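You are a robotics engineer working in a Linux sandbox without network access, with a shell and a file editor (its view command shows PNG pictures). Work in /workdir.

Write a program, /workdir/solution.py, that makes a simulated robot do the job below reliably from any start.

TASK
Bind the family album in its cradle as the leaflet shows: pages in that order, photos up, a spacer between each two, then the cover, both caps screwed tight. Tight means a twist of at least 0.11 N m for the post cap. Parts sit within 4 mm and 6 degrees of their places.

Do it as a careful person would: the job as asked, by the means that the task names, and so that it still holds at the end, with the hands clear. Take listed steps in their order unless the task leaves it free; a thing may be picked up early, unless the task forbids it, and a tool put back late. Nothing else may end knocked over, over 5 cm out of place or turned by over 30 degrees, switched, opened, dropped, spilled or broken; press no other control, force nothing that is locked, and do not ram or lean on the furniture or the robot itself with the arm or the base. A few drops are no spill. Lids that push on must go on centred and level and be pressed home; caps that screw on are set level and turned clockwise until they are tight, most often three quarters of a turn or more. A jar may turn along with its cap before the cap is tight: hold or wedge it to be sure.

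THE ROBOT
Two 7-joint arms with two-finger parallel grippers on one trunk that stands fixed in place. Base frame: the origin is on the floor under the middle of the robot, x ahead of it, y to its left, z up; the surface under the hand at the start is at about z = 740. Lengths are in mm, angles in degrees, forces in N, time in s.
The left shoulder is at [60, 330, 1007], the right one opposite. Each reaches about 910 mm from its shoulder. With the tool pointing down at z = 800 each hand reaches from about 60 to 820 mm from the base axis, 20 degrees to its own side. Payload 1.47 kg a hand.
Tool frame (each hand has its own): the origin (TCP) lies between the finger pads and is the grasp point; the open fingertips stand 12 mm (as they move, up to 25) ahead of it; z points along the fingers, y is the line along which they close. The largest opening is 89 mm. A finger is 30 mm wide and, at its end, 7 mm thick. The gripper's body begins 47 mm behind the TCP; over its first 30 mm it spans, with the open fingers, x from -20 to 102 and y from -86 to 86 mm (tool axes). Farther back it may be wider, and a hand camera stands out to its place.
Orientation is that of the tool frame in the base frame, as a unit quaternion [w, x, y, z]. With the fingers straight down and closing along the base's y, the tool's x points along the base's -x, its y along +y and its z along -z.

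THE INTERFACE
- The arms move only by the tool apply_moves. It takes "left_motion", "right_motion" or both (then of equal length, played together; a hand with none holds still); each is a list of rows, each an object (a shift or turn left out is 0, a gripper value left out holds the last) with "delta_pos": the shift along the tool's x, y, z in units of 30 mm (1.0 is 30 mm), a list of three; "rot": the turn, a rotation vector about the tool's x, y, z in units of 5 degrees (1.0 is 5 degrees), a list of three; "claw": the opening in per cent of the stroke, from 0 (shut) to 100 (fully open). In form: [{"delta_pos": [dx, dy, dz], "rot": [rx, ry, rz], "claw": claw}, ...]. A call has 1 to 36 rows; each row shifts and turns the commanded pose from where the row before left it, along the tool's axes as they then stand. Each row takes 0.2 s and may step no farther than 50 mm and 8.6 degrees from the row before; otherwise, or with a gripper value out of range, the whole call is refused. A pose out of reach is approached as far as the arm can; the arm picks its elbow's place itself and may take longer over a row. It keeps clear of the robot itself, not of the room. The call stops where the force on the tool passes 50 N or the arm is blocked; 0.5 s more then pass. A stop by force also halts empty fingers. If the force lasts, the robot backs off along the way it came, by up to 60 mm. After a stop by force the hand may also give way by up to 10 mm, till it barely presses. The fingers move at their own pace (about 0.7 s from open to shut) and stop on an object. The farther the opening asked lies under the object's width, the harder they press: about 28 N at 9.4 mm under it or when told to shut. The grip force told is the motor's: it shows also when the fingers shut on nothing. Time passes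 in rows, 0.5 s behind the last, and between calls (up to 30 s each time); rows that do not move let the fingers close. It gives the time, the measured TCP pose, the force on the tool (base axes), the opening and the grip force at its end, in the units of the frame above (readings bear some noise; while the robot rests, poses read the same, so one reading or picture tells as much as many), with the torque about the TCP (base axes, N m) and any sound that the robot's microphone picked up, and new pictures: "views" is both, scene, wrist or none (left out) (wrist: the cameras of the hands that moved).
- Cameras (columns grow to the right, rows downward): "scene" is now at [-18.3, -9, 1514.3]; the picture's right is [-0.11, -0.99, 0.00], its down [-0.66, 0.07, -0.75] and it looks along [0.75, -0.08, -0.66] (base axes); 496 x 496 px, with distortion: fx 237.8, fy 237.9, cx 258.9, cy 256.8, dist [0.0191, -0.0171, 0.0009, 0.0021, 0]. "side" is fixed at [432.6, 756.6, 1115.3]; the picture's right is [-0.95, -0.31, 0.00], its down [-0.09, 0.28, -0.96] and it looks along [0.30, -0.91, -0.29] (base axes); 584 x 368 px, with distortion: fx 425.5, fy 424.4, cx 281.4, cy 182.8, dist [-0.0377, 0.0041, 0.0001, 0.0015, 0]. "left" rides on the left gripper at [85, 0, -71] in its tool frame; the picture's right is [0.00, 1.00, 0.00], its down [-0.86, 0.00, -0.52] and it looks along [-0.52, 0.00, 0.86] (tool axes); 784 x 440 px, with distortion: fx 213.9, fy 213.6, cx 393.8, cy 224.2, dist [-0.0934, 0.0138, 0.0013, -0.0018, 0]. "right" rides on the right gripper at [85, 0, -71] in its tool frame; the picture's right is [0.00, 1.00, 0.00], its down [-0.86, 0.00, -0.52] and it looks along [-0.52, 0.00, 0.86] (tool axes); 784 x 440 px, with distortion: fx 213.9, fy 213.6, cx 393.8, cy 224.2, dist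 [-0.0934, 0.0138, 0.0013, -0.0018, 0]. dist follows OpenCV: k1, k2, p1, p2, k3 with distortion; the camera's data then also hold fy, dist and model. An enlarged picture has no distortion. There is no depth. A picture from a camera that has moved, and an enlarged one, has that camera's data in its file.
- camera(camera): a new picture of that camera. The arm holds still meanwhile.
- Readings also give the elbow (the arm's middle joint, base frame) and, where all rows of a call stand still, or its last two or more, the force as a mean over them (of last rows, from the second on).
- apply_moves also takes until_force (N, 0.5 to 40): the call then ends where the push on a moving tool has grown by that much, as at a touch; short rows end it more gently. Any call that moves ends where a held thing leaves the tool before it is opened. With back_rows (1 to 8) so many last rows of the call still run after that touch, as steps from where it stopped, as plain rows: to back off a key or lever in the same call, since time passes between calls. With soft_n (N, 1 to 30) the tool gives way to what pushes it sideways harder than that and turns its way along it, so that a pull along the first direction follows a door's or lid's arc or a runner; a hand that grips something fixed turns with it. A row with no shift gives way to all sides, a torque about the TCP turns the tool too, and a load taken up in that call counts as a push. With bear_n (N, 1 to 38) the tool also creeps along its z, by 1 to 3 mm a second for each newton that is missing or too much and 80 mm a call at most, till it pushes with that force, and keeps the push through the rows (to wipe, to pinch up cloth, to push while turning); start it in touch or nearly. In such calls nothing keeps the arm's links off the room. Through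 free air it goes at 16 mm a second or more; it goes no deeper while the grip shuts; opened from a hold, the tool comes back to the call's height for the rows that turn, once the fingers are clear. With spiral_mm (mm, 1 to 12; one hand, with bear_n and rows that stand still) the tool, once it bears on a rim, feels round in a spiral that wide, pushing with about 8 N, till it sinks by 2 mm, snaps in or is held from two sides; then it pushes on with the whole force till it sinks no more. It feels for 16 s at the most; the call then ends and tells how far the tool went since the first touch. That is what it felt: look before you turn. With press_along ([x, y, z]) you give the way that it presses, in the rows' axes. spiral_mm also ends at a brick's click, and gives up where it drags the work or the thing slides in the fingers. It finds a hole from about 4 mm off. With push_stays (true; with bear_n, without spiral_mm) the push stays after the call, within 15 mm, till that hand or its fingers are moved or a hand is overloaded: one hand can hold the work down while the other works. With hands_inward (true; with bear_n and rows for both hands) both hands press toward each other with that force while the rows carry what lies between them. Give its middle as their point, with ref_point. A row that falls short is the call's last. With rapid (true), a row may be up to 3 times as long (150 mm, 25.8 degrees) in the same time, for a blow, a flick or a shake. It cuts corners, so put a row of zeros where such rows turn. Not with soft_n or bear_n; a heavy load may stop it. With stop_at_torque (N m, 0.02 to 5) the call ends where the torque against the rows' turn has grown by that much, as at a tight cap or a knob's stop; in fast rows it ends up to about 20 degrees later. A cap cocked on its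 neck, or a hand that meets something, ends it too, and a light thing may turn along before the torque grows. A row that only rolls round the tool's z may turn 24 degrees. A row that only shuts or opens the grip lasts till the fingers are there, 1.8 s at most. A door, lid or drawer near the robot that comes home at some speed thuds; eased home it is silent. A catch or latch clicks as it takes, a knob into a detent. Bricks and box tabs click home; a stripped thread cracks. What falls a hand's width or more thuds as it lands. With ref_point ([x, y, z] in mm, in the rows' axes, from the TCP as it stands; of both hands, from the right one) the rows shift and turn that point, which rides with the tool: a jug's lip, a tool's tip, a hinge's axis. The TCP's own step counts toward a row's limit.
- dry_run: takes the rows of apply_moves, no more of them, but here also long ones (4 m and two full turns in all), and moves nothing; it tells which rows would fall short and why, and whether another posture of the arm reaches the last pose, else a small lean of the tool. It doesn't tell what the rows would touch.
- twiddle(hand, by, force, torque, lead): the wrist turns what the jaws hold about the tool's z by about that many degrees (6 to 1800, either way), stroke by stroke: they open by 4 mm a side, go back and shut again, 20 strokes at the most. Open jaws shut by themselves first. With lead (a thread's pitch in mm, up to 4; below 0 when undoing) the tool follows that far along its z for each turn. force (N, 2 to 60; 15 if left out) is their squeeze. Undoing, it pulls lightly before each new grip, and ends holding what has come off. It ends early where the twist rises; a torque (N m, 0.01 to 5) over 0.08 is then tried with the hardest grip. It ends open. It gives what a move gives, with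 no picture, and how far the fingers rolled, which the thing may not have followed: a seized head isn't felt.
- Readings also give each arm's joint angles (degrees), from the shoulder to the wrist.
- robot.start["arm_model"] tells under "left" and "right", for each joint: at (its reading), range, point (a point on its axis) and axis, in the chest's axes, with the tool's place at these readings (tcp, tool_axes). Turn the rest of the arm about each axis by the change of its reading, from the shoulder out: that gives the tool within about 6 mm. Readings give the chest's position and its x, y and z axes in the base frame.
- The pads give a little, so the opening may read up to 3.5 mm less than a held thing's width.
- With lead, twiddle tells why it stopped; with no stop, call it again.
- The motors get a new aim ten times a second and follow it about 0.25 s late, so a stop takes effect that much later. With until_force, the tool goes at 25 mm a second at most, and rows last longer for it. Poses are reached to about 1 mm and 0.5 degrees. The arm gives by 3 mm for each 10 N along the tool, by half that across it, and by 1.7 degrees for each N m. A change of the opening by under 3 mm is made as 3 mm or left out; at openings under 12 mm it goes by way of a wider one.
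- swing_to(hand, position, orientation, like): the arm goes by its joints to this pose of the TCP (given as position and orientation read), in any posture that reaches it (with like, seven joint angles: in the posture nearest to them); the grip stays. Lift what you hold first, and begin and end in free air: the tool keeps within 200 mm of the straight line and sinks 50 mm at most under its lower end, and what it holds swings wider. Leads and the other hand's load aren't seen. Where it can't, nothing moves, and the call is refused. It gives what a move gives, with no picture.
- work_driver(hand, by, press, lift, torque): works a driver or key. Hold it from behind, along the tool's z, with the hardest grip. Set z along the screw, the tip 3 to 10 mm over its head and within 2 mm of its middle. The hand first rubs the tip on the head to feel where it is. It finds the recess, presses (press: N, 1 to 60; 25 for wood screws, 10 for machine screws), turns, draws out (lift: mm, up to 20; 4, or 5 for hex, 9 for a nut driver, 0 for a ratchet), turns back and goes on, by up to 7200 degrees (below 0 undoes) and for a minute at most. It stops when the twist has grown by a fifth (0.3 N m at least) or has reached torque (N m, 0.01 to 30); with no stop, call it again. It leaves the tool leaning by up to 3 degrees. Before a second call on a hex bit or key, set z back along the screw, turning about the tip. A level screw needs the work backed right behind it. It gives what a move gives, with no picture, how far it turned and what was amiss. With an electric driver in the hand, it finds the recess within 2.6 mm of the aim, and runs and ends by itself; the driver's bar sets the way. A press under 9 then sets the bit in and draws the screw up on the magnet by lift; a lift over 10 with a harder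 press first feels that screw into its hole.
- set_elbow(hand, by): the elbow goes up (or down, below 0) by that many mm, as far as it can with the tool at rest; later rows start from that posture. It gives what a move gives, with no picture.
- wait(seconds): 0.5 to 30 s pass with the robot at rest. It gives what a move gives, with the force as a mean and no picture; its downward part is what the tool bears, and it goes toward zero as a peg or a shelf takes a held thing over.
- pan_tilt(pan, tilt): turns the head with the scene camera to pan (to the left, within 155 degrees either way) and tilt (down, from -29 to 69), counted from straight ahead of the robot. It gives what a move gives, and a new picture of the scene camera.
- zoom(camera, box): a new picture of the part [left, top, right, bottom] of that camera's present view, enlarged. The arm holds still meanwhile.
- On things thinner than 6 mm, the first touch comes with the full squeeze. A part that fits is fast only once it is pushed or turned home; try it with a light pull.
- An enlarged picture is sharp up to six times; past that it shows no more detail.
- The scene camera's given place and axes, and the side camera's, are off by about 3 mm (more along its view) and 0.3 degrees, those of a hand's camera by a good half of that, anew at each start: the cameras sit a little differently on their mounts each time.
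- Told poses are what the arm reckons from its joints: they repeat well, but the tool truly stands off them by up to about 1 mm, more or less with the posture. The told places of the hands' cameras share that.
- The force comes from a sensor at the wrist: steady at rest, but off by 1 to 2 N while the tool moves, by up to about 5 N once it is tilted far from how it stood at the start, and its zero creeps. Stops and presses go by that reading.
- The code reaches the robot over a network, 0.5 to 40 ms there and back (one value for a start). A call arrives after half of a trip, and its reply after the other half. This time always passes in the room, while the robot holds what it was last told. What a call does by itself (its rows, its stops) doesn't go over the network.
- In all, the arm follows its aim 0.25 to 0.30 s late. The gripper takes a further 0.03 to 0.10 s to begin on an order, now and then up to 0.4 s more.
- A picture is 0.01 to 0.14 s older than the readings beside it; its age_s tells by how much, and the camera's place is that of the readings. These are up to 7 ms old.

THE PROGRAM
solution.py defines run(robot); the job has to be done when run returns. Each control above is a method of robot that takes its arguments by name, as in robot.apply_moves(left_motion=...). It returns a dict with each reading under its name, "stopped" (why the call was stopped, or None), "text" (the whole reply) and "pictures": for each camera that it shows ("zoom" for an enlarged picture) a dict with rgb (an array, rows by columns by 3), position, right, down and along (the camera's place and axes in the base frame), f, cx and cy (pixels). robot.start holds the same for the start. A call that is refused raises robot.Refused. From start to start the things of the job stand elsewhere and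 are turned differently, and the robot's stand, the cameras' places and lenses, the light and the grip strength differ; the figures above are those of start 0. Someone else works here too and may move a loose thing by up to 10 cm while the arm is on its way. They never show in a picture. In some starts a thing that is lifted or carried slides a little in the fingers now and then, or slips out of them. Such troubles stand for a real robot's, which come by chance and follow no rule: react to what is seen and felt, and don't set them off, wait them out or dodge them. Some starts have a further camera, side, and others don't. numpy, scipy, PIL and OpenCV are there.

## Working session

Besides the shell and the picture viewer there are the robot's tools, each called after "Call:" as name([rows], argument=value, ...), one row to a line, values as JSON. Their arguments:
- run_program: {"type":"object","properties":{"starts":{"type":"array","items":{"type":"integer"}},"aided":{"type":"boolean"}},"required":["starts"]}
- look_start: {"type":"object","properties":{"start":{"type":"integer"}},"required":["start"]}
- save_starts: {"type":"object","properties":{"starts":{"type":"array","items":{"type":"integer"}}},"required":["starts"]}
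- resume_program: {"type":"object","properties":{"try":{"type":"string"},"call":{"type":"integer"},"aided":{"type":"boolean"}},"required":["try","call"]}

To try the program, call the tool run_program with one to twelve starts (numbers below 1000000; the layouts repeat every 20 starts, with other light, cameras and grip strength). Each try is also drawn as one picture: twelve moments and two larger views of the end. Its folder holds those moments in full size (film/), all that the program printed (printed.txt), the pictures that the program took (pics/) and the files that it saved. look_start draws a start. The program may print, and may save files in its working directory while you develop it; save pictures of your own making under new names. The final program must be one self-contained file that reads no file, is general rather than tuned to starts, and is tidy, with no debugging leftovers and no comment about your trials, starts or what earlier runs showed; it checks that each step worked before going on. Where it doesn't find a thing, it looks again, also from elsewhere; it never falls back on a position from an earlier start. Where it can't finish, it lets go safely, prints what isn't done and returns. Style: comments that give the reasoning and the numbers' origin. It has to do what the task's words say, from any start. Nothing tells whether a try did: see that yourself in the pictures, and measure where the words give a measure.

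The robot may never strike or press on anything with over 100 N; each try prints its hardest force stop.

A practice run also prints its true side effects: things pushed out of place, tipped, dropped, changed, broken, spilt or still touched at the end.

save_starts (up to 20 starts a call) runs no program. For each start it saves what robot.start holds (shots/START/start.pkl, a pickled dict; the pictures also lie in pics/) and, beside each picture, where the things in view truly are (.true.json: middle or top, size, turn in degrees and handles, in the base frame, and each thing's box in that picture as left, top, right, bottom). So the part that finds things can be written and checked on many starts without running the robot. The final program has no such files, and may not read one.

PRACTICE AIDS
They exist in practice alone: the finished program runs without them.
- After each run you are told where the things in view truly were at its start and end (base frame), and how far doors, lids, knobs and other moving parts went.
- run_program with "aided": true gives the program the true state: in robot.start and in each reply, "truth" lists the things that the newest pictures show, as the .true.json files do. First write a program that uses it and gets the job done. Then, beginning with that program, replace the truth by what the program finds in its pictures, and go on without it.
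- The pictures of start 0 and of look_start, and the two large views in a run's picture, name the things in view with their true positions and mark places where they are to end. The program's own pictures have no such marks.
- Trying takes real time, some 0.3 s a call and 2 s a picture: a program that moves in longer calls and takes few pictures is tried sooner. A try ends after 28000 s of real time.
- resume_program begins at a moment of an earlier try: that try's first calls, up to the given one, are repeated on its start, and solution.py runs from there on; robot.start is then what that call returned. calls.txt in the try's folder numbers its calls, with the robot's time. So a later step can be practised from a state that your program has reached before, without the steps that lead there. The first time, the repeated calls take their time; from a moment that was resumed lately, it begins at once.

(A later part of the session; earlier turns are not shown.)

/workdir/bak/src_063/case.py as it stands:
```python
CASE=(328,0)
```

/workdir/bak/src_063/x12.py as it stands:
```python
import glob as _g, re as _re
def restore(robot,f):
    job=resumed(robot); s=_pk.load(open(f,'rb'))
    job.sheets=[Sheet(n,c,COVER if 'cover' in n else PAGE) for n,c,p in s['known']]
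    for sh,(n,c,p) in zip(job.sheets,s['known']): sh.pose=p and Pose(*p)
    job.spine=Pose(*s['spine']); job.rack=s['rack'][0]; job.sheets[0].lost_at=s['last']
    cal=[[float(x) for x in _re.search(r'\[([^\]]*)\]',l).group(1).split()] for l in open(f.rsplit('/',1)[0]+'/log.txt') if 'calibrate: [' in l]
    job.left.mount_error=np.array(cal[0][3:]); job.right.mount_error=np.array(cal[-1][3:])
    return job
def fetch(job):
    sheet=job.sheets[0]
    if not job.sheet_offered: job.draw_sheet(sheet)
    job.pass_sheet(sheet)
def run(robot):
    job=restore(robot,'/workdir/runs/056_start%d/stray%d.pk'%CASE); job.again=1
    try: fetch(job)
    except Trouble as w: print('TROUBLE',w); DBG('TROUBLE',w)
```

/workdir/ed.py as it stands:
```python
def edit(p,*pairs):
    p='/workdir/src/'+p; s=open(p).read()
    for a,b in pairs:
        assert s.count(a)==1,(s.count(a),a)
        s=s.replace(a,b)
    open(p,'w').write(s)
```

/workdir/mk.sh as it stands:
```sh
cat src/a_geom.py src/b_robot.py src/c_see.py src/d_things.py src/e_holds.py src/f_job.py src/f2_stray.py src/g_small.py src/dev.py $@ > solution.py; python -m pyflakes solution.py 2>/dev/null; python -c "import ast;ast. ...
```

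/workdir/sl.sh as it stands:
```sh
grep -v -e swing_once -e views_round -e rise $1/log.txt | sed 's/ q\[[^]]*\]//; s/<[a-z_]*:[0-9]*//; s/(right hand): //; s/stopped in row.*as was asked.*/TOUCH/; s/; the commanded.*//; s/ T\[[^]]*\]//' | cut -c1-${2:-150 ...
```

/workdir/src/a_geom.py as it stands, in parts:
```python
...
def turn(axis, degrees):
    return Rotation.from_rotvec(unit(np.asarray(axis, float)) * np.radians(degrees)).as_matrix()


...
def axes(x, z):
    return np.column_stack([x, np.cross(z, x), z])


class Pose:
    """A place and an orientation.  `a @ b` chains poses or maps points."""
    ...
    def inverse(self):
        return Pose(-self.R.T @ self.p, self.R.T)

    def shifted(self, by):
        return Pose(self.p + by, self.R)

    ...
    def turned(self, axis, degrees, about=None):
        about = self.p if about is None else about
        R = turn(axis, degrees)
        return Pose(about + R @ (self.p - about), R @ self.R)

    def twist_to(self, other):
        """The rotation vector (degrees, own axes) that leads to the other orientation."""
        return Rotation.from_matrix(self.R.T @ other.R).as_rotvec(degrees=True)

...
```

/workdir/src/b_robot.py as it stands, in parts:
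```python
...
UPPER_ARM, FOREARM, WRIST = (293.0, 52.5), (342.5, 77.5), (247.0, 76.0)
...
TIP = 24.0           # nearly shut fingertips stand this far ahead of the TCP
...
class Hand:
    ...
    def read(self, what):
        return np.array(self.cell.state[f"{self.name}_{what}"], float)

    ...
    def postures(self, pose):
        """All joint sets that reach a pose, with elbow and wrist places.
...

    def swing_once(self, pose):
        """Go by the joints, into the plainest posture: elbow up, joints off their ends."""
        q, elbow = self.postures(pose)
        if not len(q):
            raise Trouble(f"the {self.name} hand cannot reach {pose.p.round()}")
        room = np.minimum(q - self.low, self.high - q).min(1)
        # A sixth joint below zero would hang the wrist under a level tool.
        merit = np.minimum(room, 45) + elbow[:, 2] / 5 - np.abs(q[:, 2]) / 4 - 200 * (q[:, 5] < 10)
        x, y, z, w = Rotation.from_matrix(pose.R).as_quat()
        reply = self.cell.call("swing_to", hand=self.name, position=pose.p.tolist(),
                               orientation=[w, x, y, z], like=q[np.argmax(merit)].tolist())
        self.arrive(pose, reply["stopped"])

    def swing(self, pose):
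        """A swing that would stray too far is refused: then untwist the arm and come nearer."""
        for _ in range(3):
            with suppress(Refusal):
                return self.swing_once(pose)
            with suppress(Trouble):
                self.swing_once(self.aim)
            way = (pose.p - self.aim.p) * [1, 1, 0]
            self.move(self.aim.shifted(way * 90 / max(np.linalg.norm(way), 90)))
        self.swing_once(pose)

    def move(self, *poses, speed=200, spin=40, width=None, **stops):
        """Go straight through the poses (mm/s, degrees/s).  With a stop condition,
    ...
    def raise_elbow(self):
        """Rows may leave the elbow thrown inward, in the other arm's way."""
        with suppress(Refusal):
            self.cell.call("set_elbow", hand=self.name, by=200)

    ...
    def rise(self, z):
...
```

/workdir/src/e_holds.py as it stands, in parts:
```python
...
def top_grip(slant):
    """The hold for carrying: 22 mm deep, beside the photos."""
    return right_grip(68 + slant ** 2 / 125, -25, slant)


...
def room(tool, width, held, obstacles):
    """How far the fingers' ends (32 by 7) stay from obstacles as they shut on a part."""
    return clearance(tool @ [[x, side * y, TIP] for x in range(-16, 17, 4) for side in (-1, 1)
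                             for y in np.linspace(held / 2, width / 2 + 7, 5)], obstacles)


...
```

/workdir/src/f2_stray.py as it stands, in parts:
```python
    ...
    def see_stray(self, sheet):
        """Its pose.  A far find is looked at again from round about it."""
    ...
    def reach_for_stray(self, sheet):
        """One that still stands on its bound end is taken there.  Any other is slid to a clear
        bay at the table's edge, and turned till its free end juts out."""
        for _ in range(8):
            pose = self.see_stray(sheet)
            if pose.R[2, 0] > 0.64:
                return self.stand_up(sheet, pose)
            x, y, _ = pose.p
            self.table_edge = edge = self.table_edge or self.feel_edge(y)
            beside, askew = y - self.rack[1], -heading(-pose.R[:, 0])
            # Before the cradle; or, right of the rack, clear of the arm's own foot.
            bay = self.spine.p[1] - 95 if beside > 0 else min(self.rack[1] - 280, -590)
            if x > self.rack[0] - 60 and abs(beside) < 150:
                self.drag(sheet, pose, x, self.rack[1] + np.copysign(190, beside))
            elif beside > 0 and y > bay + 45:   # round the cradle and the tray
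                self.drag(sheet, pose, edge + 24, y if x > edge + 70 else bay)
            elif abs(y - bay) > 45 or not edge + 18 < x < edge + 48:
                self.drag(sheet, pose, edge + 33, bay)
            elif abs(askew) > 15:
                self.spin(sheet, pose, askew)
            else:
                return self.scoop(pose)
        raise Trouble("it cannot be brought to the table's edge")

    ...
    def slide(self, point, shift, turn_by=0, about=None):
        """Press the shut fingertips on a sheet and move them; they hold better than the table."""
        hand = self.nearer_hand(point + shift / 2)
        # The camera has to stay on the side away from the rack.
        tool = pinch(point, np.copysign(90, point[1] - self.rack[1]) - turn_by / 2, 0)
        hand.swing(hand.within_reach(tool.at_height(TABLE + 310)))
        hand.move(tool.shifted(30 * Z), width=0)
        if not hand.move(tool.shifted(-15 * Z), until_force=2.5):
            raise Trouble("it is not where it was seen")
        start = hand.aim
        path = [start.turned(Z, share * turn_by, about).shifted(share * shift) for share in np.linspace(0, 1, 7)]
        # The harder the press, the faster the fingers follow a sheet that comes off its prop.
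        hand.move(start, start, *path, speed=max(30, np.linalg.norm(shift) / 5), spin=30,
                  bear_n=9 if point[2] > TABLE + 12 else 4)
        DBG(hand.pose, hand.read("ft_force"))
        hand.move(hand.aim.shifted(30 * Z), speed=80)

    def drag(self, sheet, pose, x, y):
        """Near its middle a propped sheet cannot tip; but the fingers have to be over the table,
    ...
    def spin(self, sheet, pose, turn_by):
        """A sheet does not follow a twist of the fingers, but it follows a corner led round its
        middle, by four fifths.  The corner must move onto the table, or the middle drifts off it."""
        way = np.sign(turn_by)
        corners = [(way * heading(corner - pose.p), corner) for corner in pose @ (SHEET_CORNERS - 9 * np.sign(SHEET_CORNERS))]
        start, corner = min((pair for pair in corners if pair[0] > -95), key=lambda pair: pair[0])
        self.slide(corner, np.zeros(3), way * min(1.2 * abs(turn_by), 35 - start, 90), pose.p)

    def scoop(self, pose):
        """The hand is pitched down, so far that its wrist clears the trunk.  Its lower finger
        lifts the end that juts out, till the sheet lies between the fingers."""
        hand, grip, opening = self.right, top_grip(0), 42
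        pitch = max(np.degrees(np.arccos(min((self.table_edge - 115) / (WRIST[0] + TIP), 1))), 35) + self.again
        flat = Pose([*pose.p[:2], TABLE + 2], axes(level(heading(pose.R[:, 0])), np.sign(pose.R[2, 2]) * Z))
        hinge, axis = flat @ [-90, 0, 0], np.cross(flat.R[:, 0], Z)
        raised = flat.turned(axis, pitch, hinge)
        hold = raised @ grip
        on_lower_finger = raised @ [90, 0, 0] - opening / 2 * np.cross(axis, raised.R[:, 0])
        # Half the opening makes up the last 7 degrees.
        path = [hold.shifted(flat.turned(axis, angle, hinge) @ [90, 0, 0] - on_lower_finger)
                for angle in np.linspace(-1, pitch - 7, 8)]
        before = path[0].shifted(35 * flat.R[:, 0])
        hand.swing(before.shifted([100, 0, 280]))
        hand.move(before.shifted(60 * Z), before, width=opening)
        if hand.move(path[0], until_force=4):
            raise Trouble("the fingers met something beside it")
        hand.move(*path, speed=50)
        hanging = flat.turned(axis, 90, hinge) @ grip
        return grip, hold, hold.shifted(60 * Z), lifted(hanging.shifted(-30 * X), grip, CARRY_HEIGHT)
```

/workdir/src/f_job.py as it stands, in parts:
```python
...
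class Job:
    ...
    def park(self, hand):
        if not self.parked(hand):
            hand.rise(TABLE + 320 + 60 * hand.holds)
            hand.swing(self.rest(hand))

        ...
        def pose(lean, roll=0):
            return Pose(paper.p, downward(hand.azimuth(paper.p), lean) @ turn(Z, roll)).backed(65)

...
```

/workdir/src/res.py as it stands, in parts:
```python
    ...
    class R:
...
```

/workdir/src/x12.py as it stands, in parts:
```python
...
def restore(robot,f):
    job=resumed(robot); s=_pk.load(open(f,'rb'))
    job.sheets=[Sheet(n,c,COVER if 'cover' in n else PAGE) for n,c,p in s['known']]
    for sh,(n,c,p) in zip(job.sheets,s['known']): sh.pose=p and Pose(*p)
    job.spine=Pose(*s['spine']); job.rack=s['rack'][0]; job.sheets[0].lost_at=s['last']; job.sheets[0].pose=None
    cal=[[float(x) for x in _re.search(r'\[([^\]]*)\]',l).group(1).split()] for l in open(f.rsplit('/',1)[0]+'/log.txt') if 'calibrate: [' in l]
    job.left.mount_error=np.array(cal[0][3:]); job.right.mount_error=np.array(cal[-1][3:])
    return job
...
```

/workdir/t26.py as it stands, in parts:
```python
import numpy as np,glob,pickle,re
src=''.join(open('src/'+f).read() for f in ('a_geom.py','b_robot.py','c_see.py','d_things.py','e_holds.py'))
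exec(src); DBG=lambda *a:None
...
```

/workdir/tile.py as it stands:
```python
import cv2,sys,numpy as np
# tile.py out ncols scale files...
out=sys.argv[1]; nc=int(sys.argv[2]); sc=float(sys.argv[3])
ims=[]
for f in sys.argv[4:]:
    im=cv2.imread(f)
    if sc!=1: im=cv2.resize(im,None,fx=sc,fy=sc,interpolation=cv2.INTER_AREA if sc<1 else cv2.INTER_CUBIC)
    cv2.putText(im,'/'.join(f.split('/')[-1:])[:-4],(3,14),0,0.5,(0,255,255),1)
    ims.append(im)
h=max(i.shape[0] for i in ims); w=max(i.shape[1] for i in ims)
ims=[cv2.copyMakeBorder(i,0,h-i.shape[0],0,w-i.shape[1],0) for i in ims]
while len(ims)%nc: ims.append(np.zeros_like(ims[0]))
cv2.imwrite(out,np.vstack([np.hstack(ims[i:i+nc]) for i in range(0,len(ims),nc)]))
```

Call:
resume_program(try="056_start332", call=84)

```text
start 332: the program ran to its end; ended at 367 s after 145 calls; force stops 0; side effects: none; picture: runs/074_start332/film.png
truly, at the start (base frame, mm): album page middle [510.0, -208.0, 840.0], turned -20.0 degrees; spacer strip middle [571.0, 371.0, 756.0], turned -106.0 degrees; album page middle [589.0, -237.0, 840.0], turned -20.0 degrees; spacer strip middle [556.0, 318.0, 756.0], turned -106.0 degrees; album page middle [471.0, -193.0, 840.0], turned -20.0 degrees; spacer strip middle [541.0, 265.0, 756.0], turned -106.0 degrees; album page middle [551.0, -223.0, 840.0], turned -20.0 degrees; album cover middle [622.0, -249.0, 840.0], turned 159.0 degrees; post cap middle [461.0, 358.0, 750.0], turned 148.0 degrees; post cap middle [460.0, 308.0, 750.0], turned 74.0 degrees; album back middle [560.0, 70.0, 800.0], turned -90.0 degrees; binding cradle middle [560.0, 70.0, 765.0], turned -90.0 degrees; page rack middle [544.0, -220.0, 758.0], turned -110.0 degrees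; binding tray middle [535.0, 324.0, 747.0], turned -106.0 degrees
truly, at the end (base frame, mm): album page middle [427.0, -204.0, 822.0], turned -18.0 degrees; spacer strip middle [567.0, 381.0, 756.0], turned -103.0 degrees; album page middle [541.0, -72.0, 748.0], turned -11.0 degrees; spacer strip middle [555.0, 328.0, 756.0], turned -103.0 degrees; album page middle [465.0, -210.0, 840.0], turned -20.0 degrees; spacer strip middle [542.0, 274.0, 756.0], turned -103.0 degrees; album page middle [551.0, -224.0, 840.0], turned -20.0 degrees; album cover middle [622.0, -250.0, 840.0], turned 56.0 degrees; post cap middle [458.0, 363.0, 750.0], turned 151.0 degrees; post cap middle [459.0, 314.0, 750.0], turned 77.0 degrees; binding tray middle [533.0, 333.0, 747.0], turned -103.0 degrees
(332, 1)
the right hand did not get to [568. -34. 808.]: 7 mm and 0 degrees short
the right hand did not get to [561. -18. 801.]: 6 mm and 0 degrees short
done False
```

```bash
cd /workdir && cat > s2.sh <<'E'
sh sl.sh $1 150 | grep -v 'right_way\|see_stray: [0-9]\|slide: p\|feel_edge:[0-9]\|unload' | awk '/slide:/{n++; if(n%4!=2&&n%4!=3)next} {print}' | sed 's/ r\[[^]]*\]//; s/ w0.0 g[0-9]*//' | head -${2:-40}
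E
sh s2.sh runs/072_start322; echo; sh s2.sh runs/073_start324 24; echo; sh s2.sh runs/074_start332 30
```

```text
   #10 see_stray: p[ 517.19 -101.68  775.58] [0.19 0.92 0.36] [-0.02 -0.36  0.93]
   #10 feel_edge: 273.80 235.59
42 t160 r slide:1401 p[517.4, -102.0, 800.5] F[-0.2, -0.6, 1.6]  TOUCH
43 t168 r slide:1406 p[307.8, 2.5, 764.0] F[0.6, -0.2, 2.6]   
   #17 see_stray: p[392.63 -39.61 769.76] [0.07 1.   0.05] [-0.4  -0.02  0.92]
72 t213 r slide:1401 p[392.4, -40.1, 800.9] F[-1.2, -0.2, 2.5]  TOUCH
73 t217 r slide:1406 p[310.7, 1.5, 764.2] F[3.9, -3.6, 10.7]   
   #17 few: TROUBLE the right hand did not get to [311.   1. 794.]: 7 mm and 1 degrees short
   #21 see_stray: p[389.27 -33.41 770.14] [ 0.02  1.   -0.03] [-0.39  0.04  0.92]
94 t254 r slide:1401 p[389.1, -33.8, 799.6] F[-0.7, 0.2, 2.4]  TOUCH
95 t259 r slide:1406 p[307.0, 2.2, 764.3] F[0.2, 0.0, 2.2]   
   #25 see_stray: p[381.82 -29.06 769.38] [-0.04  1.   -0.03] [-0.37  0.01  0.93]
114 t294 r slide:1401 p[382.0, -28.7, 797.9] F[-0.7, -0.5, 2.3]  TOUCH
115 t299 r slide:1406 p[309.6, 3.2, 768.7] F[2.4, -2.2, 8.9]   
   #29 see_stray: p[351.86 -13.38 745.81] [-0.04  1.   -0.  ] [-0.  0.  1.]
134 t333 r slide:1401 p[352.5, -13.4, 768.9] F[0.0, -0.1, 1.0]  TOUCH
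135 t336 r slide:1406 p[306.9, 1.1, 768.9] F[0.9, -0.5, 3.5]   
   #33 see_stray: p[324.92  -1.76 745.14] [-0.04  1.   -0.02] [0.   0.02 1.  ]
154 t372 l slide:1401 p[325.1, -2.0, 769.3] F[-0.6, -0.3, 1.0]  TOUCH
155 t374 l slide:1406 p[306.7, 1.5, 769.4] F[1.3, -0.4, 3.2]   
   #37 see_stray: p[312.53  -0.51 745.17] [-0.04  1.   -0.02] [0.01 0.02 1.  ]
174 t410 r slide:1401 p[371.8, -79.9, 766.2] F[0.5, -0.2, 1.0]  TOUCH
175 t417 r slide:1406 p[392.8, 56.1, 764.3] F[0.5, -0.2, 0.9]   
   #41 see_stray: p[305.87  14.78 740.47] [-0.85  0.53  0.01] [ 0.   -0.01  1.  ]
194 t453 r slide:1401 p[343.9, -76.8, 766.2] F[0.4, -0.3, 1.6]  TOUCH
195 t456 r slide:1406 p[393.2, -31.5, 766.2] F[-0.3, -1.0, 4.1]   
   #44 see_stray: p[314.89  21.92 745.05] [-1.    0.05  0.02] [0.02 0.03 1.  ]
210 t484 r scoop:1446 p[207.1, 51.8, 752.3] F[0.3, -0.5, 1.1] w41.5 g0   
211 t485 r scoop:1447 p[214.8, 51.2, 752.2] F[0.3, -0.2, 1.1] w41.5 g0   
   #44 few: TROUBLE the right hand did not get to [243.  50. 752.]: 28 mm and 0 degrees short

   #11 see_stray: p[449.07  -7.73 745.4 ] [-0.56  0.83 -0.01] [-0.01 -0.02 -1.  ]
   #11 feel_edge: 429.80 231.61
45 t203 l slide:1401 p[453.3, -14.3, 768.8] F[-0.4, -0.4, 0.7]  TOUCH
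46 t206 l slide:1406 p[468.0, 44.4, 768.5] F[-0.7, -1.6, 3.4]   
   #16 see_stray: p[465.16  48.64 744.01] [-0.57  0.82  0.02] [-0.02  0.01 -1.  ]
70 t251 r slide:1401 p[465.2, -49.9, 767.2] F[0.8, 0.1, 1.2]  TOUCH
71 t257 r slide:1406 p[556.1, 8.1, 766.7] F[-0.3, -2.5, 5.0]   
   #21 see_stray: p[473.65  52.79 747.9 ] [-0.79  0.6   0.09] [-0.07  0.06 -1.  ]
93 t294 r slide:1401 p[503.9, -41.1, 767.2] F[1.1, 0.2, 1.0]  TOUCH
94 t299 r slide:1406 p[561.5, 7.3, 766.4] F[-0.6, -2.2, 3.9]   
   #26 see_stray: p[474.3   53.32 747.49] [-0.79  0.6   0.09] [-0.06  0.06 -1.  ]
116 t338 r slide:1401 p[505.3, -39.8, 767.2] F[1.0, -0.2, 1.0]  TOUCH
117 t343 r slide:1406 p[562.4, 7.9, 766.2] F[-0.3, -2.2, 4.4]   
   #31 see_stray: p[474.57  53.68 748.36] [-0.79  0.61  0.07] [-0.07  0.03 -1.  ]
139 t384 r slide:1401 p[504.6, -39.9, 767.2] F[1.0, 0.4, 0.7]  TOUCH
140 t389 r slide:1406 p[562.6, 8.3, 766.3] F[0.0, -2.5, 3.9]   
   #36 see_stray: p[475.07  53.83 747.79] [-0.8   0.6   0.07] [-0.07  0.03 -1.  ]
162 t429 r slide:1401 p[506.0, -39.2, 767.1] F[0.7, 0.3, 0.6]  TOUCH
163 t434 r slide:1406 p[563.1, 8.0, 766.3] F[1.4, -1.7, 3.2]   
   #41 see_stray: p[475.38  54.26 748.52] [-0.8   0.6   0.07] [-0.07  0.03 -1.  ]
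185 t473 r slide:1401 p[507.2, -38.4, 767.2] F[0.7, -0.3, 0.5]  TOUCH
186 t478 r slide:1406 p[562.9, 8.4, 766.3] F[0.1, -2.5, 4.4]   
   #46 see_stray: p[476.16  54.94 748.36] [-0.8   0.6   0.07] [-0.07  0.02 -1.  ]
208 t518 r slide:1401 p[508.2, -39.4, 767.2] F[0.9, -0.1, 0.8]  TOUCH

   #10 see_stray: p[539.52 -85.93 799.6 ] [ 0.97 -0.25  0.  ] [0.21 0.82 0.53]
   #10 feel_edge: 324.20 235.44
42 t194 r slide:1401 p[566.1, -80.0, 828.1] F[0.0, -0.8, 0.0]  TOUCH
43 t197 r slide:1406 p[568.1, -33.7, 778.2] F[-3.9, -8.4, 12.0]   
   #10 few: TROUBLE the right hand did not get to [568. -34. 808.]: 7 mm and 0 degrees short
   #15 see_stray: p[537.39 -95.21 792.53] [ 0.97 -0.23  0.01] [0.16 0.68 0.72]
67 t238 r slide:1401 p[566.8, -80.4, 809.4] F[-0.1, -0.4, 0.2]  TOUCH
68 t241 r slide:1406 p[567.7, -18.1, 778.3] F[-0.7, 0.4, 9.3]   
   #20 see_stray: p[539.78 -85.49 783.37] [ 0.99 -0.15  0.01] [0.07 0.53 0.85]
90 t277 r slide:1401 p[551.1, -67.2, 801.5] F[0.4, -0.5, 0.3]  TOUCH
91 t280 r slide:1406 p[552.7, -21.9, 767.9] F[0.7, -5.7, 1.4]   
   #25 see_stray: p[537.79 -93.17 766.89] [ 0.99 -0.17  0.01] [0.03 0.28 0.96]
113 t317 r slide:1401 p[550.8, -64.5, 783.1] F[0.2, -0.1, 0.9]  TOUCH
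114 t320 r slide:1406 p[552.7, -12.4, 764.6] F[0.3, -8.1, 3.6]   
   #30 see_stray: p[538.48 -92.88 766.35] [ 0.99 -0.17  0.01] [0.04 0.29 0.96]
136 t356 r slide:1401 p[558.5, -72.8, 785.2] F[0.4, -0.7, 0.4]  TOUCH
137 t359 r slide:1406 p[560.8, -17.5, 770.8] F[0.9, -3.4, 6.4]   
   #30 few: TROUBLE the right hand did not get to [561. -18. 801.]: 6 mm and 0 degrees short
```

```bash
cd /workdir && grep -B3 -A1 'scoop:1447' runs/072_start322/log.txt | cut -c1-260; cat runs/072_start322/calls.txt | sed -n 205,213p; ls runs/073_start324/*.jpg | sed -n 17,21p; python tile.py v/a.png 3 0.6 $(ls runs/073_start324/*.jpg | sed -n 17,21p)
```

```text
   #44 see_stray: p[314.89  21.92 745.05] r[  2.1   2.8 177.3] [-1.    0.05  0.02] [0.02 0.03 1.  ]
209 t481 r swing_once:209<swing:217 p[308.2, 51.9, 1032.2] q[-17, -56, 68, 128, 30, 57, 130] F[0.3, -0.2, 1.2] T[0.0, 0.11, 0.01] w0.0 g23 like[-17, -56, 68, 127, 30, 58, 130]  
210 t484 r scoop:1446<reach_for_stray:1344 p[207.1, 51.8, 752.3] q[-24, -47, 116, 144, 25, 20, 167] F[0.3, -0.5, 1.1] T[0.05, 0.11, 0.03] w41.5 g0   
211 t485 r scoop:1447<reach_for_stray:1344 p[214.8, 51.2, 752.2] q[-26, -47, 116, 144, 25, 19, 166] F[0.3, -0.2, 1.1] T[0.0, 0.1, 0.01] w41.5 g0   
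   #44 few: TROUBLE the right hand did not get to [243.  50. 752.]: 28 mm and 0 degrees short
205 351.7 s swing_to
206 352.5 s apply_moves
207 352.5 s zoom
208 354.4 s swing_to
209 355.1 s apply_moves
210 355.2 s zoom
211 355.9 s apply_moves
212 358.7 s swing_to
213 368.0 s swing_to
runs/073_start324/017_views_round.jpg
runs/073_start324/018_views_round.jpg
runs/073_start324/019_views_round.jpg
runs/073_start324/020_views_round.jpg
runs/073_start324/021_views_round.jpg
```

View /workdir/v/a.png

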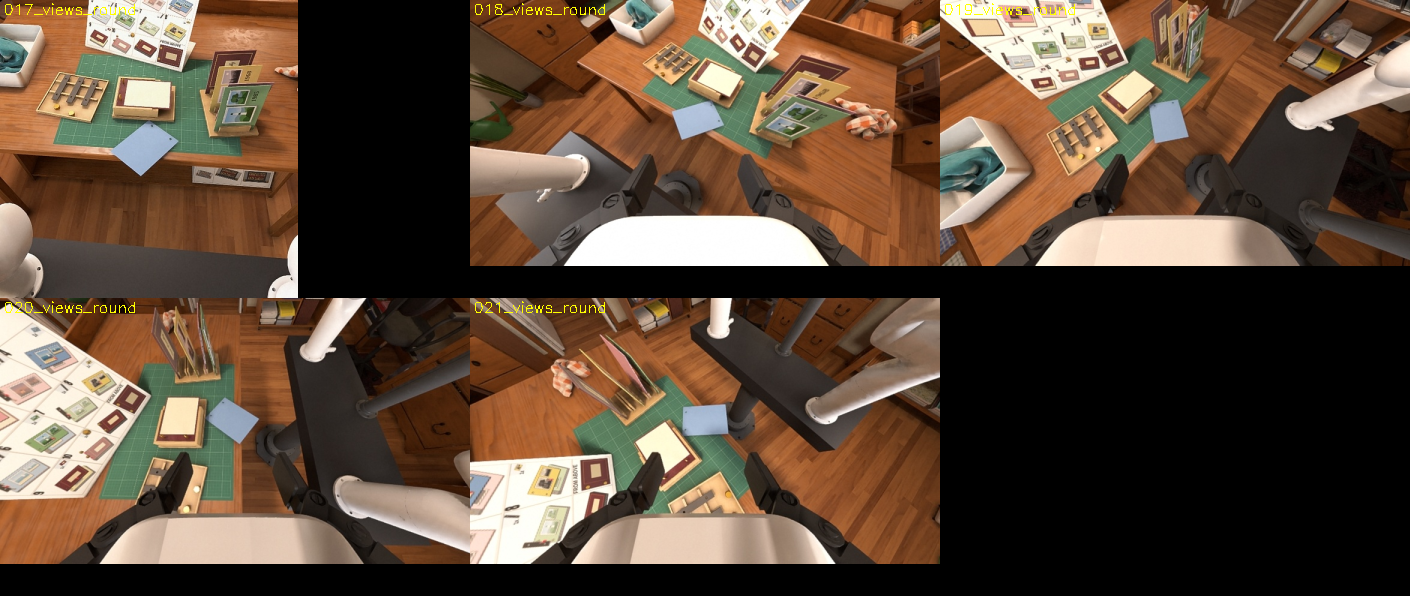

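```bash
cd /workdir && grep -n . runs/072_start322/calls.txt | tail -12; cat > src/x14.py <<'E'
def run(robot):
    job=restore(robot,'/workdir/runs/056_start322/stray0.pk'); hand=job.right
    def ok(goal,show=False):
        rel=hand.aim.inverse()@goal
        t=job.cell.robot.dry_run(right_motion=[{'delta_pos':(rel.p/30).tolist(),'rot':(hand.aim.twist_to(goal)/5).tolist()}])['text']
        print(hand.pose.p,hand.read('joint angles'),hand.read('elbow'),t[:230])
    ok(hand.aim.shifted(35*X))
    hand.raise_elbow(); ok(hand.aim.shifted(35*X))
    q,e=hand.postures(hand.aim)
    for i in range(0,len(q),max(1,len(q)//10)): print(q[i].round(),e[i].round())
E
sh mk.sh src/res.py src/case.py src/x12.py src/x14.py
```

```text
265:265 468.2 s swing_to
266:266 469.0 s apply_moves
267:267 469.0 s zoom
268:268 469.8 s apply_moves
269:269 472.5 s swing_to
270:270 481.0 s swing_to
271:271 483.9 s apply_moves
272:272 484.7 s apply_moves
273:273 485.7 s apply_moves
274:274 487.4 s apply_moves
275:275 490.1 s apply_moves
276:276 494.4 s swing_to
```

Call:
resume_program(try="072_start322", call=271)

```text
start 322: the program ran to its end; ended at 484 s after 6 calls; force stops 0; side effects: none; picture: runs/075_start322/film.png
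truly, at the start (base frame, mm): album page middle [430.0, -271.0, 840.0], turned -9.0 degrees; spacer strip middle [522.0, 335.0, 756.0], turned -90.0 degrees; album page middle [513.0, -285.0, 840.0], turned -9.0 degrees; spacer strip middle [522.0, 280.0, 756.0], turned -90.0 degrees; album page middle [389.0, -264.0, 840.0], turned -9.0 degrees; spacer strip middle [522.0, 225.0, 756.0], turned -90.0 degrees; album page middle [473.0, -279.0, 840.0], turned -9.0 degrees; album cover middle [548.0, -291.0, 840.0], turned 170.0 degrees; post cap middle [432.0, 315.0, 750.0], turned 90.0 degrees; post cap middle [432.0, 245.0, 750.0], turned 90.0 degrees; album back middle [510.0, 20.0, 800.0], turned -90.0 degrees; binding cradle middle [510.0, 20.0, 765.0], turned -90.0 degrees; page rack middle [466.0, -277.0, 758.0], turned -99.0 degrees; album leaflet middle [790.0, 53.0, 873.0], turned -106.0 degrees; binding tray middle [500.0, 280.0, 747.0], turned -90.0 degrees
truly, at the end (base frame, mm): album page middle [341.0, 2.0, 742.0], turned -162.0 degrees; spacer strip middle [522.0, 335.0, 756.0], turned -90.0 degrees; album page middle [513.0, -285.0, 840.0], turned -9.0 degrees; spacer strip middle [522.0, 280.0, 756.0], turned -90.0 degrees; album page middle [389.0, -264.0, 840.0], turned -9.0 degrees; spacer strip middle [522.0, 225.0, 756.0], turned -90.0 degrees; album page middle [473.0, -279.0, 840.0], turned -9.0 degrees; album cover middle [548.0, -291.0, 840.0], turned -5.0 degrees; post cap middle [432.0, 315.0, 750.0], turned 90.0 degrees; post cap middle [432.0, 245.0, 750.0], turned 90.0 degrees; binding cradle middle [510.0, 20.0, 765.0], turned -90.0 degrees; album back middle [510.0, 20.0, 800.0], turned -91.0 degrees; binding tray middle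 [500.0, 280.0, 747.0], turned -90.0 degrees; page rack middle [466.0, -277.0, 758.0], turned -99.0 degrees
[206.6  52.  752.1] [-24.3 -47.2 115.7 144.1  24.4  20.3 167.2] [-130.9 -191.9 1189.1] right hand would fall short: row 1 (row 1: the arm would meet the robot's body; short by 29.0 mm and 0.0 degrees; another posture of the arm reaches the last pose)
[207.1  51.6 752.4] [-26.6 -43.5 116.3 144.8  14.9  18.9 174. ] [-115.1 -189.9 1203.2] right hand would fall short: row 1 (row 1: the arm would meet the robot's body; short by 28.0 mm and 0.0 degrees; another posture of the arm reaches the last pose)
[ 150.   38.  -63.  145.   -1.   18. -174.] [ -90. -189. 1222.]
[  72.   17.    9.  139.  -66.   40. -129.] [  94. -199. 1272.]
[156.  47. -64. 144.  23.  20. 168.] [-129. -192. 1191.]
[ -70.  -19.  151.  141.  -54.   31. -136.] [  37. -192. 1270.]
[-23. -50. 115. 144.  32.  22. 162.] [-143. -194. 1177.]
[ 144.   78.  -81.  118. -119.  -49.  -49.] [-142. -118. 1059.]
[ 131.   53.  -53.  111. -170.  -34.   -4.] [ -74. -112. 1159.]
[ 99.  39.  -5. 116. 131. -42.  50.] [  29. -106. 1201.]
[ -38.  -70.  105.  116. -129.  -43.  -41.] [-128. -116. 1093.]
[-55. -48. 139. 111. 172. -34.  13.] [ -50. -110. 1175.]
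[-106.  -41. -156.  119.  112.  -55.   64.] [ 102. -103. 1195.]
```

```bash
cd /workdir && python - <<'E'
from ed import edit
edit('b_robot.py',
('''    def swing_once(self, pose):
        """Go by the joints, into the plainest posture: elbow up, joints off their ends."""
        q, elbow = self.postures(pose)
''','''    def swing_once(self, pose, then=None):
        """Go by the joints, into the plainest posture for this pose or for one to follow:
        elbow up, joints off their ends."""
        q, elbow = self.postures(then or pose)
'''),
('''    def swing(self, pose):
''','''    def swing(self, pose, then=None):
'''),
('''                return self.swing_once(pose)
''','''                return self.swing_once(pose, then)
'''))
edit('f2_stray.py',
('''        hand.swing(before.shifted([100, 0, 280]))
''','''        hand.swing(before.shifted([100, 0, 280]), then=before)
'''),
('''self.spine.p[1] - 95 if''','''self.spine.p[1] - 120 if'''),
('''            elif abs(y - bay) > 45 or not edge + 18 < x < edge + 48:
                self.drag(sheet, pose, edge + 33, bay)
''','''            elif abs(y - bay) > 40 or not edge + 12 < x < edge + (36 if abs(askew) > 15 else 48):
                self.drag(sheet, pose, edge + 22, bay)
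'''),
('''        hand.move(hand.aim.shifted(30 * Z), speed=80)

    def drag''','''        hand.rise(hand.aim.p[2] + 50)

    def drag'''))
E
sed -n 44,66p src/f2_stray.py
```

```text
    def reach_for_stray(self, sheet):
        """One that still stands on its bound end is taken there.  Any other is slid to a clear
        bay at the table's edge, and turned till its free end juts out."""
        for _ in range(8):
            pose = self.see_stray(sheet)
            if pose.R[2, 0] > 0.64:
                return self.stand_up(sheet, pose)
            x, y, _ = pose.p
            self.table_edge = edge = self.table_edge or self.feel_edge(y)
            beside, askew = y - self.rack[1], -heading(-pose.R[:, 0])
            # Before the cradle; or, right of the rack, clear of the arm's own foot.
            bay = self.spine.p[1] - 120 if beside > 0 else min(self.rack[1] - 280, -590)
            if x > self.rack[0] - 60 and abs(beside) < 150:
                self.drag(sheet, pose, x, self.rack[1] + np.copysign(190, beside))
            elif beside > 0 and y > bay + 45:   # round the cradle and the tray
                self.drag(sheet, pose, edge + 24, y if x > edge + 70 else bay)
            elif abs(y - bay) > 40 or not edge + 12 < x < edge + (36 if abs(askew) > 15 else 48):
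                self.drag(sheet, pose, edge + 22, bay)
            elif abs(askew) > 15:
                self.spin(sheet, pose, askew)
            else:
                return self.scoop(pose)
        raise Trouble("it cannot be brought to the table's edge")
```

```bash
cd /workdir && python - <<'E'
from ed import edit
edit('f2_stray.py',
('''        for _ in range(8):
            pose = self.see_stray(sheet)
''','''        for round_ in range(10):
            pose = self.see_stray(sheet)
'''),
('''            if x > self.rack[0] - 60 and abs(beside) < 150:
                self.drag(sheet, pose, x, self.rack[1] + np.copysign(190, beside))
            elif beside > 0 and y > bay + 45:   # round the cradle and the tray
                self.drag(sheet, pose, edge + 24, y if x > edge + 70 else bay)
''','''            if x > self.rack[0] - 60 and -150 < beside < 100:
                self.drag(sheet, pose, x, self.rack[1] + (150 if beside > 0 else -190))
            elif beside > 0 and x > edge + 90:
                # Out from between rack, cradle and tray; aslant by turns, in case it is wedged.
                self.drag(sheet, pose, edge + 24, y + (0, 70, -50)[round_ % 3])
'''))
E
sh cs.sh
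```

```text
(no output)
```

Call:
resume_program(try="056_start322", call=58)

```text
start 322: the program ran to its end; ended at 511 s after 231 calls; force stops 0; side effects: none; picture: runs/076_start322/film.png
truly, at the start (base frame, mm): album page middle [430.0, -271.0, 840.0], turned -9.0 degrees; spacer strip middle [522.0, 335.0, 756.0], turned -90.0 degrees; album page middle [513.0, -285.0, 840.0], turned -9.0 degrees; spacer strip middle [522.0, 280.0, 756.0], turned -90.0 degrees; album page middle [389.0, -264.0, 840.0], turned -9.0 degrees; spacer strip middle [522.0, 225.0, 756.0], turned -90.0 degrees; album page middle [473.0, -279.0, 840.0], turned -9.0 degrees; album cover middle [548.0, -291.0, 840.0], turned 170.0 degrees; post cap middle [432.0, 315.0, 750.0], turned 90.0 degrees; post cap middle [432.0, 245.0, 750.0], turned 90.0 degrees; album back middle [510.0, 20.0, 800.0], turned -90.0 degrees; binding cradle middle [510.0, 20.0, 765.0], turned -90.0 degrees; page rack middle [466.0, -277.0, 758.0], turned -99.0 degrees; album leaflet middle [790.0, 53.0, 873.0], turned -106.0 degrees; binding tray middle [500.0, 280.0, 747.0], turned -90.0 degrees
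truly, at the end (base frame, mm): album page middle [312.0, -12.0, 742.0], turned 171.0 degrees; spacer strip middle [522.0, 335.0, 756.0], turned -90.0 degrees; album page middle [513.0, -285.0, 840.0], turned -9.0 degrees; spacer strip middle [522.0, 280.0, 756.0], turned -90.0 degrees; album page middle [387.0, -277.0, 840.0], turned -9.0 degrees; spacer strip middle [522.0, 225.0, 756.0], turned -90.0 degrees; album page middle [473.0, -279.0, 840.0], turned -9.0 degrees; album cover middle [548.0, -291.0, 840.0], turned -73.0 degrees; post cap middle [432.0, 315.0, 750.0], turned 90.0 degrees; post cap middle [432.0, 245.0, 750.0], turned 90.0 degrees; page rack middle [466.0, -278.0, 758.0], turned -99.0 degrees; binding tray middle [500.0, 280.0, 747.0], turned -90.0 degrees
(322, 0)
the right hand did not get to [206.  31. 753.]: 29 mm and 0 degrees short
the right hand did not get to [206.  31. 753.]: 29 mm and 0 degrees short
done False
```

Call:
resume_program(try="056_start324", call=82)

```text
start 324: the program ran to its end; ended at 280 s after 87 calls; force stops 0; side effects: album page blue is still touched; picture: runs/077_start324/film.png
truly, at the start (base frame, mm): album page middle [603.0, -221.0, 840.0], turned 8.0 degrees; spacer strip middle [699.0, 377.0, 756.0], turned -99.0 degrees; album page middle [686.0, -210.0, 840.0], turned 8.0 degrees; spacer strip middle [691.0, 323.0, 756.0], turned -99.0 degrees; album page middle [562.0, -227.0, 840.0], turned 8.0 degrees; spacer strip middle [682.0, 269.0, 756.0], turned -99.0 degrees; album page middle [646.0, -216.0, 840.0], turned 8.0 degrees; album cover middle [722.0, -205.0, 840.0], turned -173.0 degrees; post cap middle [607.0, 372.0, 750.0], turned 81.0 degrees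; post cap middle [581.0, 314.0, 750.0], turned 28.0 degrees; page rack middle [639.0, -216.0, 758.0], turned -82.0 degrees; album back middle [660.0, 70.0, 800.0], turned -90.0 degrees
truly, at the end (base frame, mm): album page middle [591.0, -236.0, 840.0], turned -172.0 degrees; spacer strip middle [699.0, 377.0, 756.0], turned -99.0 degrees; album page middle [521.0, -39.0, 1029.0], turned -172.0 degrees; spacer strip middle [691.0, 323.0, 756.0], turned -99.0 degrees; album page middle [562.0, -227.0, 840.0], turned 8.0 degrees; spacer strip middle [682.0, 269.0, 756.0], turned -99.0 degrees; album page middle [646.0, -216.0, 840.0], turned 8.0 degrees; album cover middle [722.0, -205.0, 840.0], turned -77.0 degrees; post cap middle [607.0, 372.0, 750.0], turned 81.0 degrees; post cap middle [581.0, 314.0, 750.0], turned 28.0 degrees; album back middle [660.0, 70.0, 800.0], turned -90.0 degrees; binding cradle middle [660.0, 70.0, 765.0], turned -90.0 degrees; page rack middle [639.0, -216.0, 758.0], turned -82.0 degrees
(324, 1)
done True
```

Call:
resume_program(try="056_start332", call=84)

```text
start 332: the program ran to its end; ended at 595 s after 255 calls; force stops 0; side effects: album page pink on the floor; picture: runs/078_start332/film.png
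truly, at the start (base frame, mm): album page middle [510.0, -208.0, 840.0], turned -20.0 degrees; spacer strip middle [571.0, 371.0, 756.0], turned -106.0 degrees; album page middle [589.0, -237.0, 840.0], turned -20.0 degrees; spacer strip middle [556.0, 318.0, 756.0], turned -106.0 degrees; album page middle [471.0, -193.0, 840.0], turned -20.0 degrees; spacer strip middle [541.0, 265.0, 756.0], turned -106.0 degrees; album page middle [551.0, -223.0, 840.0], turned -20.0 degrees; album cover middle [622.0, -249.0, 840.0], turned 159.0 degrees; post cap middle [461.0, 358.0, 750.0], turned 148.0 degrees; post cap middle [460.0, 308.0, 750.0], turned 74.0 degrees; album back middle [560.0, 70.0, 800.0], turned -90.0 degrees; binding cradle middle [560.0, 70.0, 765.0], turned -90.0 degrees; page rack middle [544.0, -220.0, 758.0], turned -110.0 degrees; binding tray middle [535.0, 324.0, 747.0], turned -106.0 degrees
truly, at the end (base frame, mm): album page middle [248.0, -224.0, 2.0], turned -154.0 degrees; spacer strip middle [571.0, 371.0, 756.0], turned -106.0 degrees; album page middle [339.0, 61.0, 742.0], turned -175.0 degrees; spacer strip middle [556.0, 318.0, 756.0], turned -106.0 degrees; album page middle [458.0, -229.0, 840.0], turned -20.0 degrees; spacer strip middle [541.0, 265.0, 756.0], turned -106.0 degrees; album page middle [542.0, -248.0, 840.0], turned -20.0 degrees; album cover middle [622.0, -250.0, 840.0], turned -80.0 degrees; post cap middle [461.0, 358.0, 750.0], turned 148.0 degrees; post cap middle [460.0, 308.0, 750.0], turned 74.0 degrees; binding tray middle [535.0, 324.0, 747.0], turned -106.0 degrees
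(332, 1)
the right hand did not get to [226.  77. 756.]: stopped in row 9 (right hand): the arm was blocked (arm near the robot's body); the commanded pose is now the measured one
the right hand did not get to [226.  77. 756.]: 11 mm and 0 degrees short
done False
```

```bash
cd /workdir && python - <<'E'
from ed import edit
edit('f2_stray.py',
('''        """The hand is pitched down, so far that its wrist clears the trunk.  Its lower finger
        lifts the end that juts out, till the sheet lies between the fingers."""
        hand, grip, opening = self.right, top_grip(0), 42
''','''        """The hand is pitched down, and before the trunk it comes from the right, so that its
        wrist has room.  Its lower finger lifts the end that juts out, till it can be gripped."""
        hand, opening, up = self.right, 42, np.sign(pose.R[2, 2])
        grip = top_grip(-25 * up * (pose.p[1] > -60))
'''),
('''np.sign(pose.R[2, 2]) * Z))''','''up * Z))'''))
E
sh cs.sh; grep -n 'scoop\|see_stray: p' runs/076_start322/log.txt | sed 's/ F\[.*//' | cut -c1-150| head -14; grep -c . runs/076_start322/calls.txt
```

```text
26:   #10 see_stray: p[ 517.21 -101.67  776.03] r[ 16.9 -14.9  78.1] [0.19 0.92 0.35] [-0.01 -0.35  0.94]
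66:   #18 see_stray: p[393.93 -95.88 768.83] r[-13.4 -17.9  79.1] [0.16 0.98 0.08] [-0.35 -0.02  0.94]
94:   #26 see_stray: p[390.5  -94.46 768.16] r[-13.1 -17.4  81.1] [0.13 0.99 0.07] [-0.34 -0.02  0.94]
113:   #30 see_stray: p[ 343.78 -121.63  747.36] r[-2.2  2.5 88.7] [ 0.02  1.   -0.05] [0.   0.05 1.  ]
130:   #33 see_stray: p[318.55 -58.56 739.56] r[ 0.2 -0.3 88.9] [0.02 1.   0.01] [-0.   -0.01  1.  ]
147:   #36 see_stray: p[311.14 -35.78 739.93] r[ 0.4 -0.4 88.8] [0.02 1.   0.01] [-0.   -0.01  1.  ]
164:   #39 see_stray: p[305.05 -16.55 739.74] r[  0.5  -0.5 155.6] [-0.91  0.41  0.01] [ 0.   -0.01  1.  ]
181:   #42 see_stray: p[309.4  -11.74 739.6 ] r[ -0.   -1.1 170.3] [-0.99  0.17  0.  ] [-0.   -0.01  1.  ]
183:205 t467 r scoop:1448<reach_for_stray:1346 p[205.7, 30.9, 781.7] q[78, 11, 5, 142, -57, 46, -129]
199:   #46 see_stray: p[309.57 -12.19 740.25] r[  0.2  -0.8 170.4] [-0.99  0.17  0.  ] [ 0.   -0.01  1.  ]
201:224 t503 r scoop:1448<reach_for_stray:1346 p[206.5, 30.4, 781.2] q[80, 11, 3, 142, -57, 45, -130]
285
```

Call:
resume_program(try="056_start322", call=58)

```text
start 322: the program ran to its end; ended at 512 s after 228 calls; force stops 0; side effects: none; picture: runs/079_start322/film.png
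truly, at the start (base frame, mm): album page middle [430.0, -271.0, 840.0], turned -9.0 degrees; spacer strip middle [522.0, 335.0, 756.0], turned -90.0 degrees; album page middle [513.0, -285.0, 840.0], turned -9.0 degrees; spacer strip middle [522.0, 280.0, 756.0], turned -90.0 degrees; album page middle [389.0, -264.0, 840.0], turned -9.0 degrees; spacer strip middle [522.0, 225.0, 756.0], turned -90.0 degrees; album page middle [473.0, -279.0, 840.0], turned -9.0 degrees; album cover middle [548.0, -291.0, 840.0], turned 170.0 degrees; post cap middle [432.0, 315.0, 750.0], turned 90.0 degrees; post cap middle [432.0, 245.0, 750.0], turned 90.0 degrees; album back middle [510.0, 20.0, 800.0], turned -90.0 degrees; binding cradle middle [510.0, 20.0, 765.0], turned -90.0 degrees; page rack middle [466.0, -277.0, 758.0], turned -99.0 degrees; album leaflet middle [790.0, 53.0, 873.0], turned -106.0 degrees; binding tray middle [500.0, 280.0, 747.0], turned -90.0 degrees
truly, at the end (base frame, mm): album page middle [295.0, -2.0, 742.0], turned 172.0 degrees; spacer strip middle [522.0, 335.0, 756.0], turned -90.0 degrees; album page middle [513.0, -286.0, 840.0], turned -9.0 degrees; spacer strip middle [522.0, 280.0, 756.0], turned -90.0 degrees; album page middle [387.0, -274.0, 840.0], turned -9.0 degrees; spacer strip middle [522.0, 225.0, 756.0], turned -90.0 degrees; album page middle [473.0, -279.0, 840.0], turned -9.0 degrees; album cover middle [548.0, -292.0, 840.0], turned -23.0 degrees; post cap middle [432.0, 315.0, 750.0], turned 90.0 degrees; post cap middle [432.0, 245.0, 750.0], turned 90.0 degrees; page rack middle [466.0, -278.0, 758.0], turned -99.0 degrees; binding tray middle [500.0, 280.0, 747.0], turned -90.0 degrees
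(322, 0)
the right hand did not get to [186.  29. 755.]: 33 mm and 0 degrees short
the right hand did not get to [186.  29. 755.]: 32 mm and 0 degrees short
done False
```

```bash
cd /workdir && cat > src/x14.py <<'E'
def run(robot):
    job=restore(robot,'/workdir/runs/056_start322/stray0.pk'); hand=job.right
    job.park(hand)
    def ok(goal):
        rel=hand.aim.inverse()@goal
        t=job.cell.robot.dry_run(right_motion=[{'delta_pos':(rel.p/30).tolist(),'rot':(hand.aim.twist_to(goal)/5).tolist()}])['text']
        return '.' if 'short' not in t else 'o' if 'another posture of the arm reaches' in t else 'X'
    def goal(x,y,pitch,up,s):
        flat=Pose([x+90,y,742],axes(-X,up*Z)); raised=flat.turned(Y,pitch,np.array([x,y,742]))
        return (raised@top_grip(-s*up)).shifted(21*(turn(Y,pitch)@Z))
    for up in (1,-1):
      for y in (-120,-40,60):
        line=''
        for pitch,s in ((40,0),(50,0),(40,25),(50,25)):
            try: hand.swing(goal(330,y,pitch,up,s).shifted(250*Z),then=goal(230,y,pitch,up,s))
            except Trouble as w: print(w)
            line+=' p%d s%d '%(pitch,s)+''.join(ok(goal(x,y,pitch,up,s)) for x in range(180,310,20))
        print(up,y,line)
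    print(goal(200,0,50,1,0).p)
E
sh mk.sh src/res.py src/case.py src/x12.py src/x14.py
```

```text
(no output)
```

Call:
resume_program(try="056_start322", call=58)

```text
start 322: the program ran to its end; ended at 140 s after 197 calls; force stops 0; side effects: none; picture: runs/080_start322/film.png
truly, at the start (base frame, mm): album page middle [430.0, -271.0, 840.0], turned -9.0 degrees; spacer strip middle [522.0, 335.0, 756.0], turned -90.0 degrees; album page middle [513.0, -285.0, 840.0], turned -9.0 degrees; spacer strip middle [522.0, 280.0, 756.0], turned -90.0 degrees; album page middle [389.0, -264.0, 840.0], turned -9.0 degrees; spacer strip middle [522.0, 225.0, 756.0], turned -90.0 degrees; album page middle [473.0, -279.0, 840.0], turned -9.0 degrees; album cover middle [548.0, -291.0, 840.0], turned 170.0 degrees; post cap middle [432.0, 315.0, 750.0], turned 90.0 degrees; post cap middle [432.0, 245.0, 750.0], turned 90.0 degrees; album back middle [510.0, 20.0, 800.0], turned -90.0 degrees; binding cradle middle [510.0, 20.0, 765.0], turned -90.0 degrees; page rack middle [466.0, -277.0, 758.0], turned -99.0 degrees; album leaflet middle [790.0, 53.0, 873.0], turned -106.0 degrees; binding tray middle [500.0, 280.0, 747.0], turned -90.0 degrees
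truly, at the end (base frame, mm): album page middle [518.0, -102.0, 778.0], turned 78.0 degrees; spacer strip middle [522.0, 335.0, 756.0], turned -90.0 degrees; album page middle [513.0, -285.0, 840.0], turned -9.0 degrees; spacer strip middle [522.0, 280.0, 756.0], turned -90.0 degrees; album page middle [389.0, -264.0, 840.0], turned -9.0 degrees; spacer strip middle [522.0, 225.0, 756.0], turned -90.0 degrees; album page middle [473.0, -279.0, 840.0], turned -9.0 degrees; album cover middle [548.0, -291.0, 840.0], turned -5.0 degrees; post cap middle [432.0, 315.0, 750.0], turned 90.0 degrees; post cap middle [432.0, 245.0, 750.0], turned 90.0 degrees; album back middle [510.0, 20.0, 800.0], turned -90.0 degrees; binding cradle middle [510.0, 20.0, 765.0], turned -90.0 degrees; binding tray middle [500.0, 280.0, 747.0], turned -90.0 degrees; page rack middle [466.0, -277.0, 758.0], turned -99.0 degrees
1 -120  p40 s0 XXXX... p50 s0 XX..... p40 s25 XXXX... p50 s25 XXX....
1 -40  p40 s0 XXXX... p50 s0 XX..... p40 s25 XXXX... p50 s25 XXX....
1 60  p40 s0 XXXX... p50 s0 XX..... p40 s25 XXXX... p50 s25 XXX....
-1 -120  p40 s0 XXXX... p50 s0 XXX.... p40 s25 XXXXXXo p50 s25 XXXXX..
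-1 -40  p40 s0 XXXX... p50 s0 XX..... p40 s25 XXXX... p50 s25 XXX....
-1 60  p40 s0 XXXX... p50 s0 XX..... p40 s25 XXXX... p50 s25 XXX....
[214.8   25.   757.03]
```

```bash
cd /workdir && python - <<'E'
from ed import edit
edit('f2_stray.py',
('''        """The hand is pitched down, and before the trunk it comes from the right, so that its
        wrist has room.  Its lower finger lifts the end that juts out, till it can be gripped."""
        hand, opening, up = self.right, 42, np.sign(pose.R[2, 2])
        grip = top_grip(-25 * up * (pose.p[1] > -60))
        pitch = max(np.degrees(np.arccos(min((self.table_edge - 115) / (WRIST[0] + TIP), 1))), 35) + self.again
''','''        """The lower finger lifts the end that juts out, till the sheet lies between the fingers.
        The hand is pitched down so far that it clears the plate on which the arms stand: by 50
        degrees for a sheet's middle at x = 335, and by 1 degree less for each 3.5 mm more."""
        hand, grip, opening = self.right, top_grip(0), 42
        pitch = max(50 - (pose.p[0] - 335) / 3.5, 35) + self.again
'''),
('''up * Z))''','''np.sign(pose.R[2, 2]) * Z))'''),
('''path[0].shifted(35 * flat.R[:, 0])''','''path[0].shifted(25 * flat.R[:, 0])'''),
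('''            elif abs(y - bay) > 40 or not edge + 12 < x < edge + (36 if abs(askew) > 15 else 48):
                self.drag(sheet, pose, edge + 22, bay)
            elif abs(askew) > 15:
                self.spin(sheet, pose, askew)
            else:
''','''            elif abs(y - bay) > 40 or abs(askew) > 15 and not edge + 12 < x < edge + 36:
                self.drag(sheet, pose, edge + 22, bay)   # from here its corners pass the cradle
            elif abs(askew) > 15:
                self.spin(sheet, pose, askew)
            elif not max(edge + 12, 315) < x < edge + 55:
                self.drag(sheet, pose, max(edge + 35, 324), y)
            else:
'''))
E
sh cs.sh
```

```text
(no output)
```

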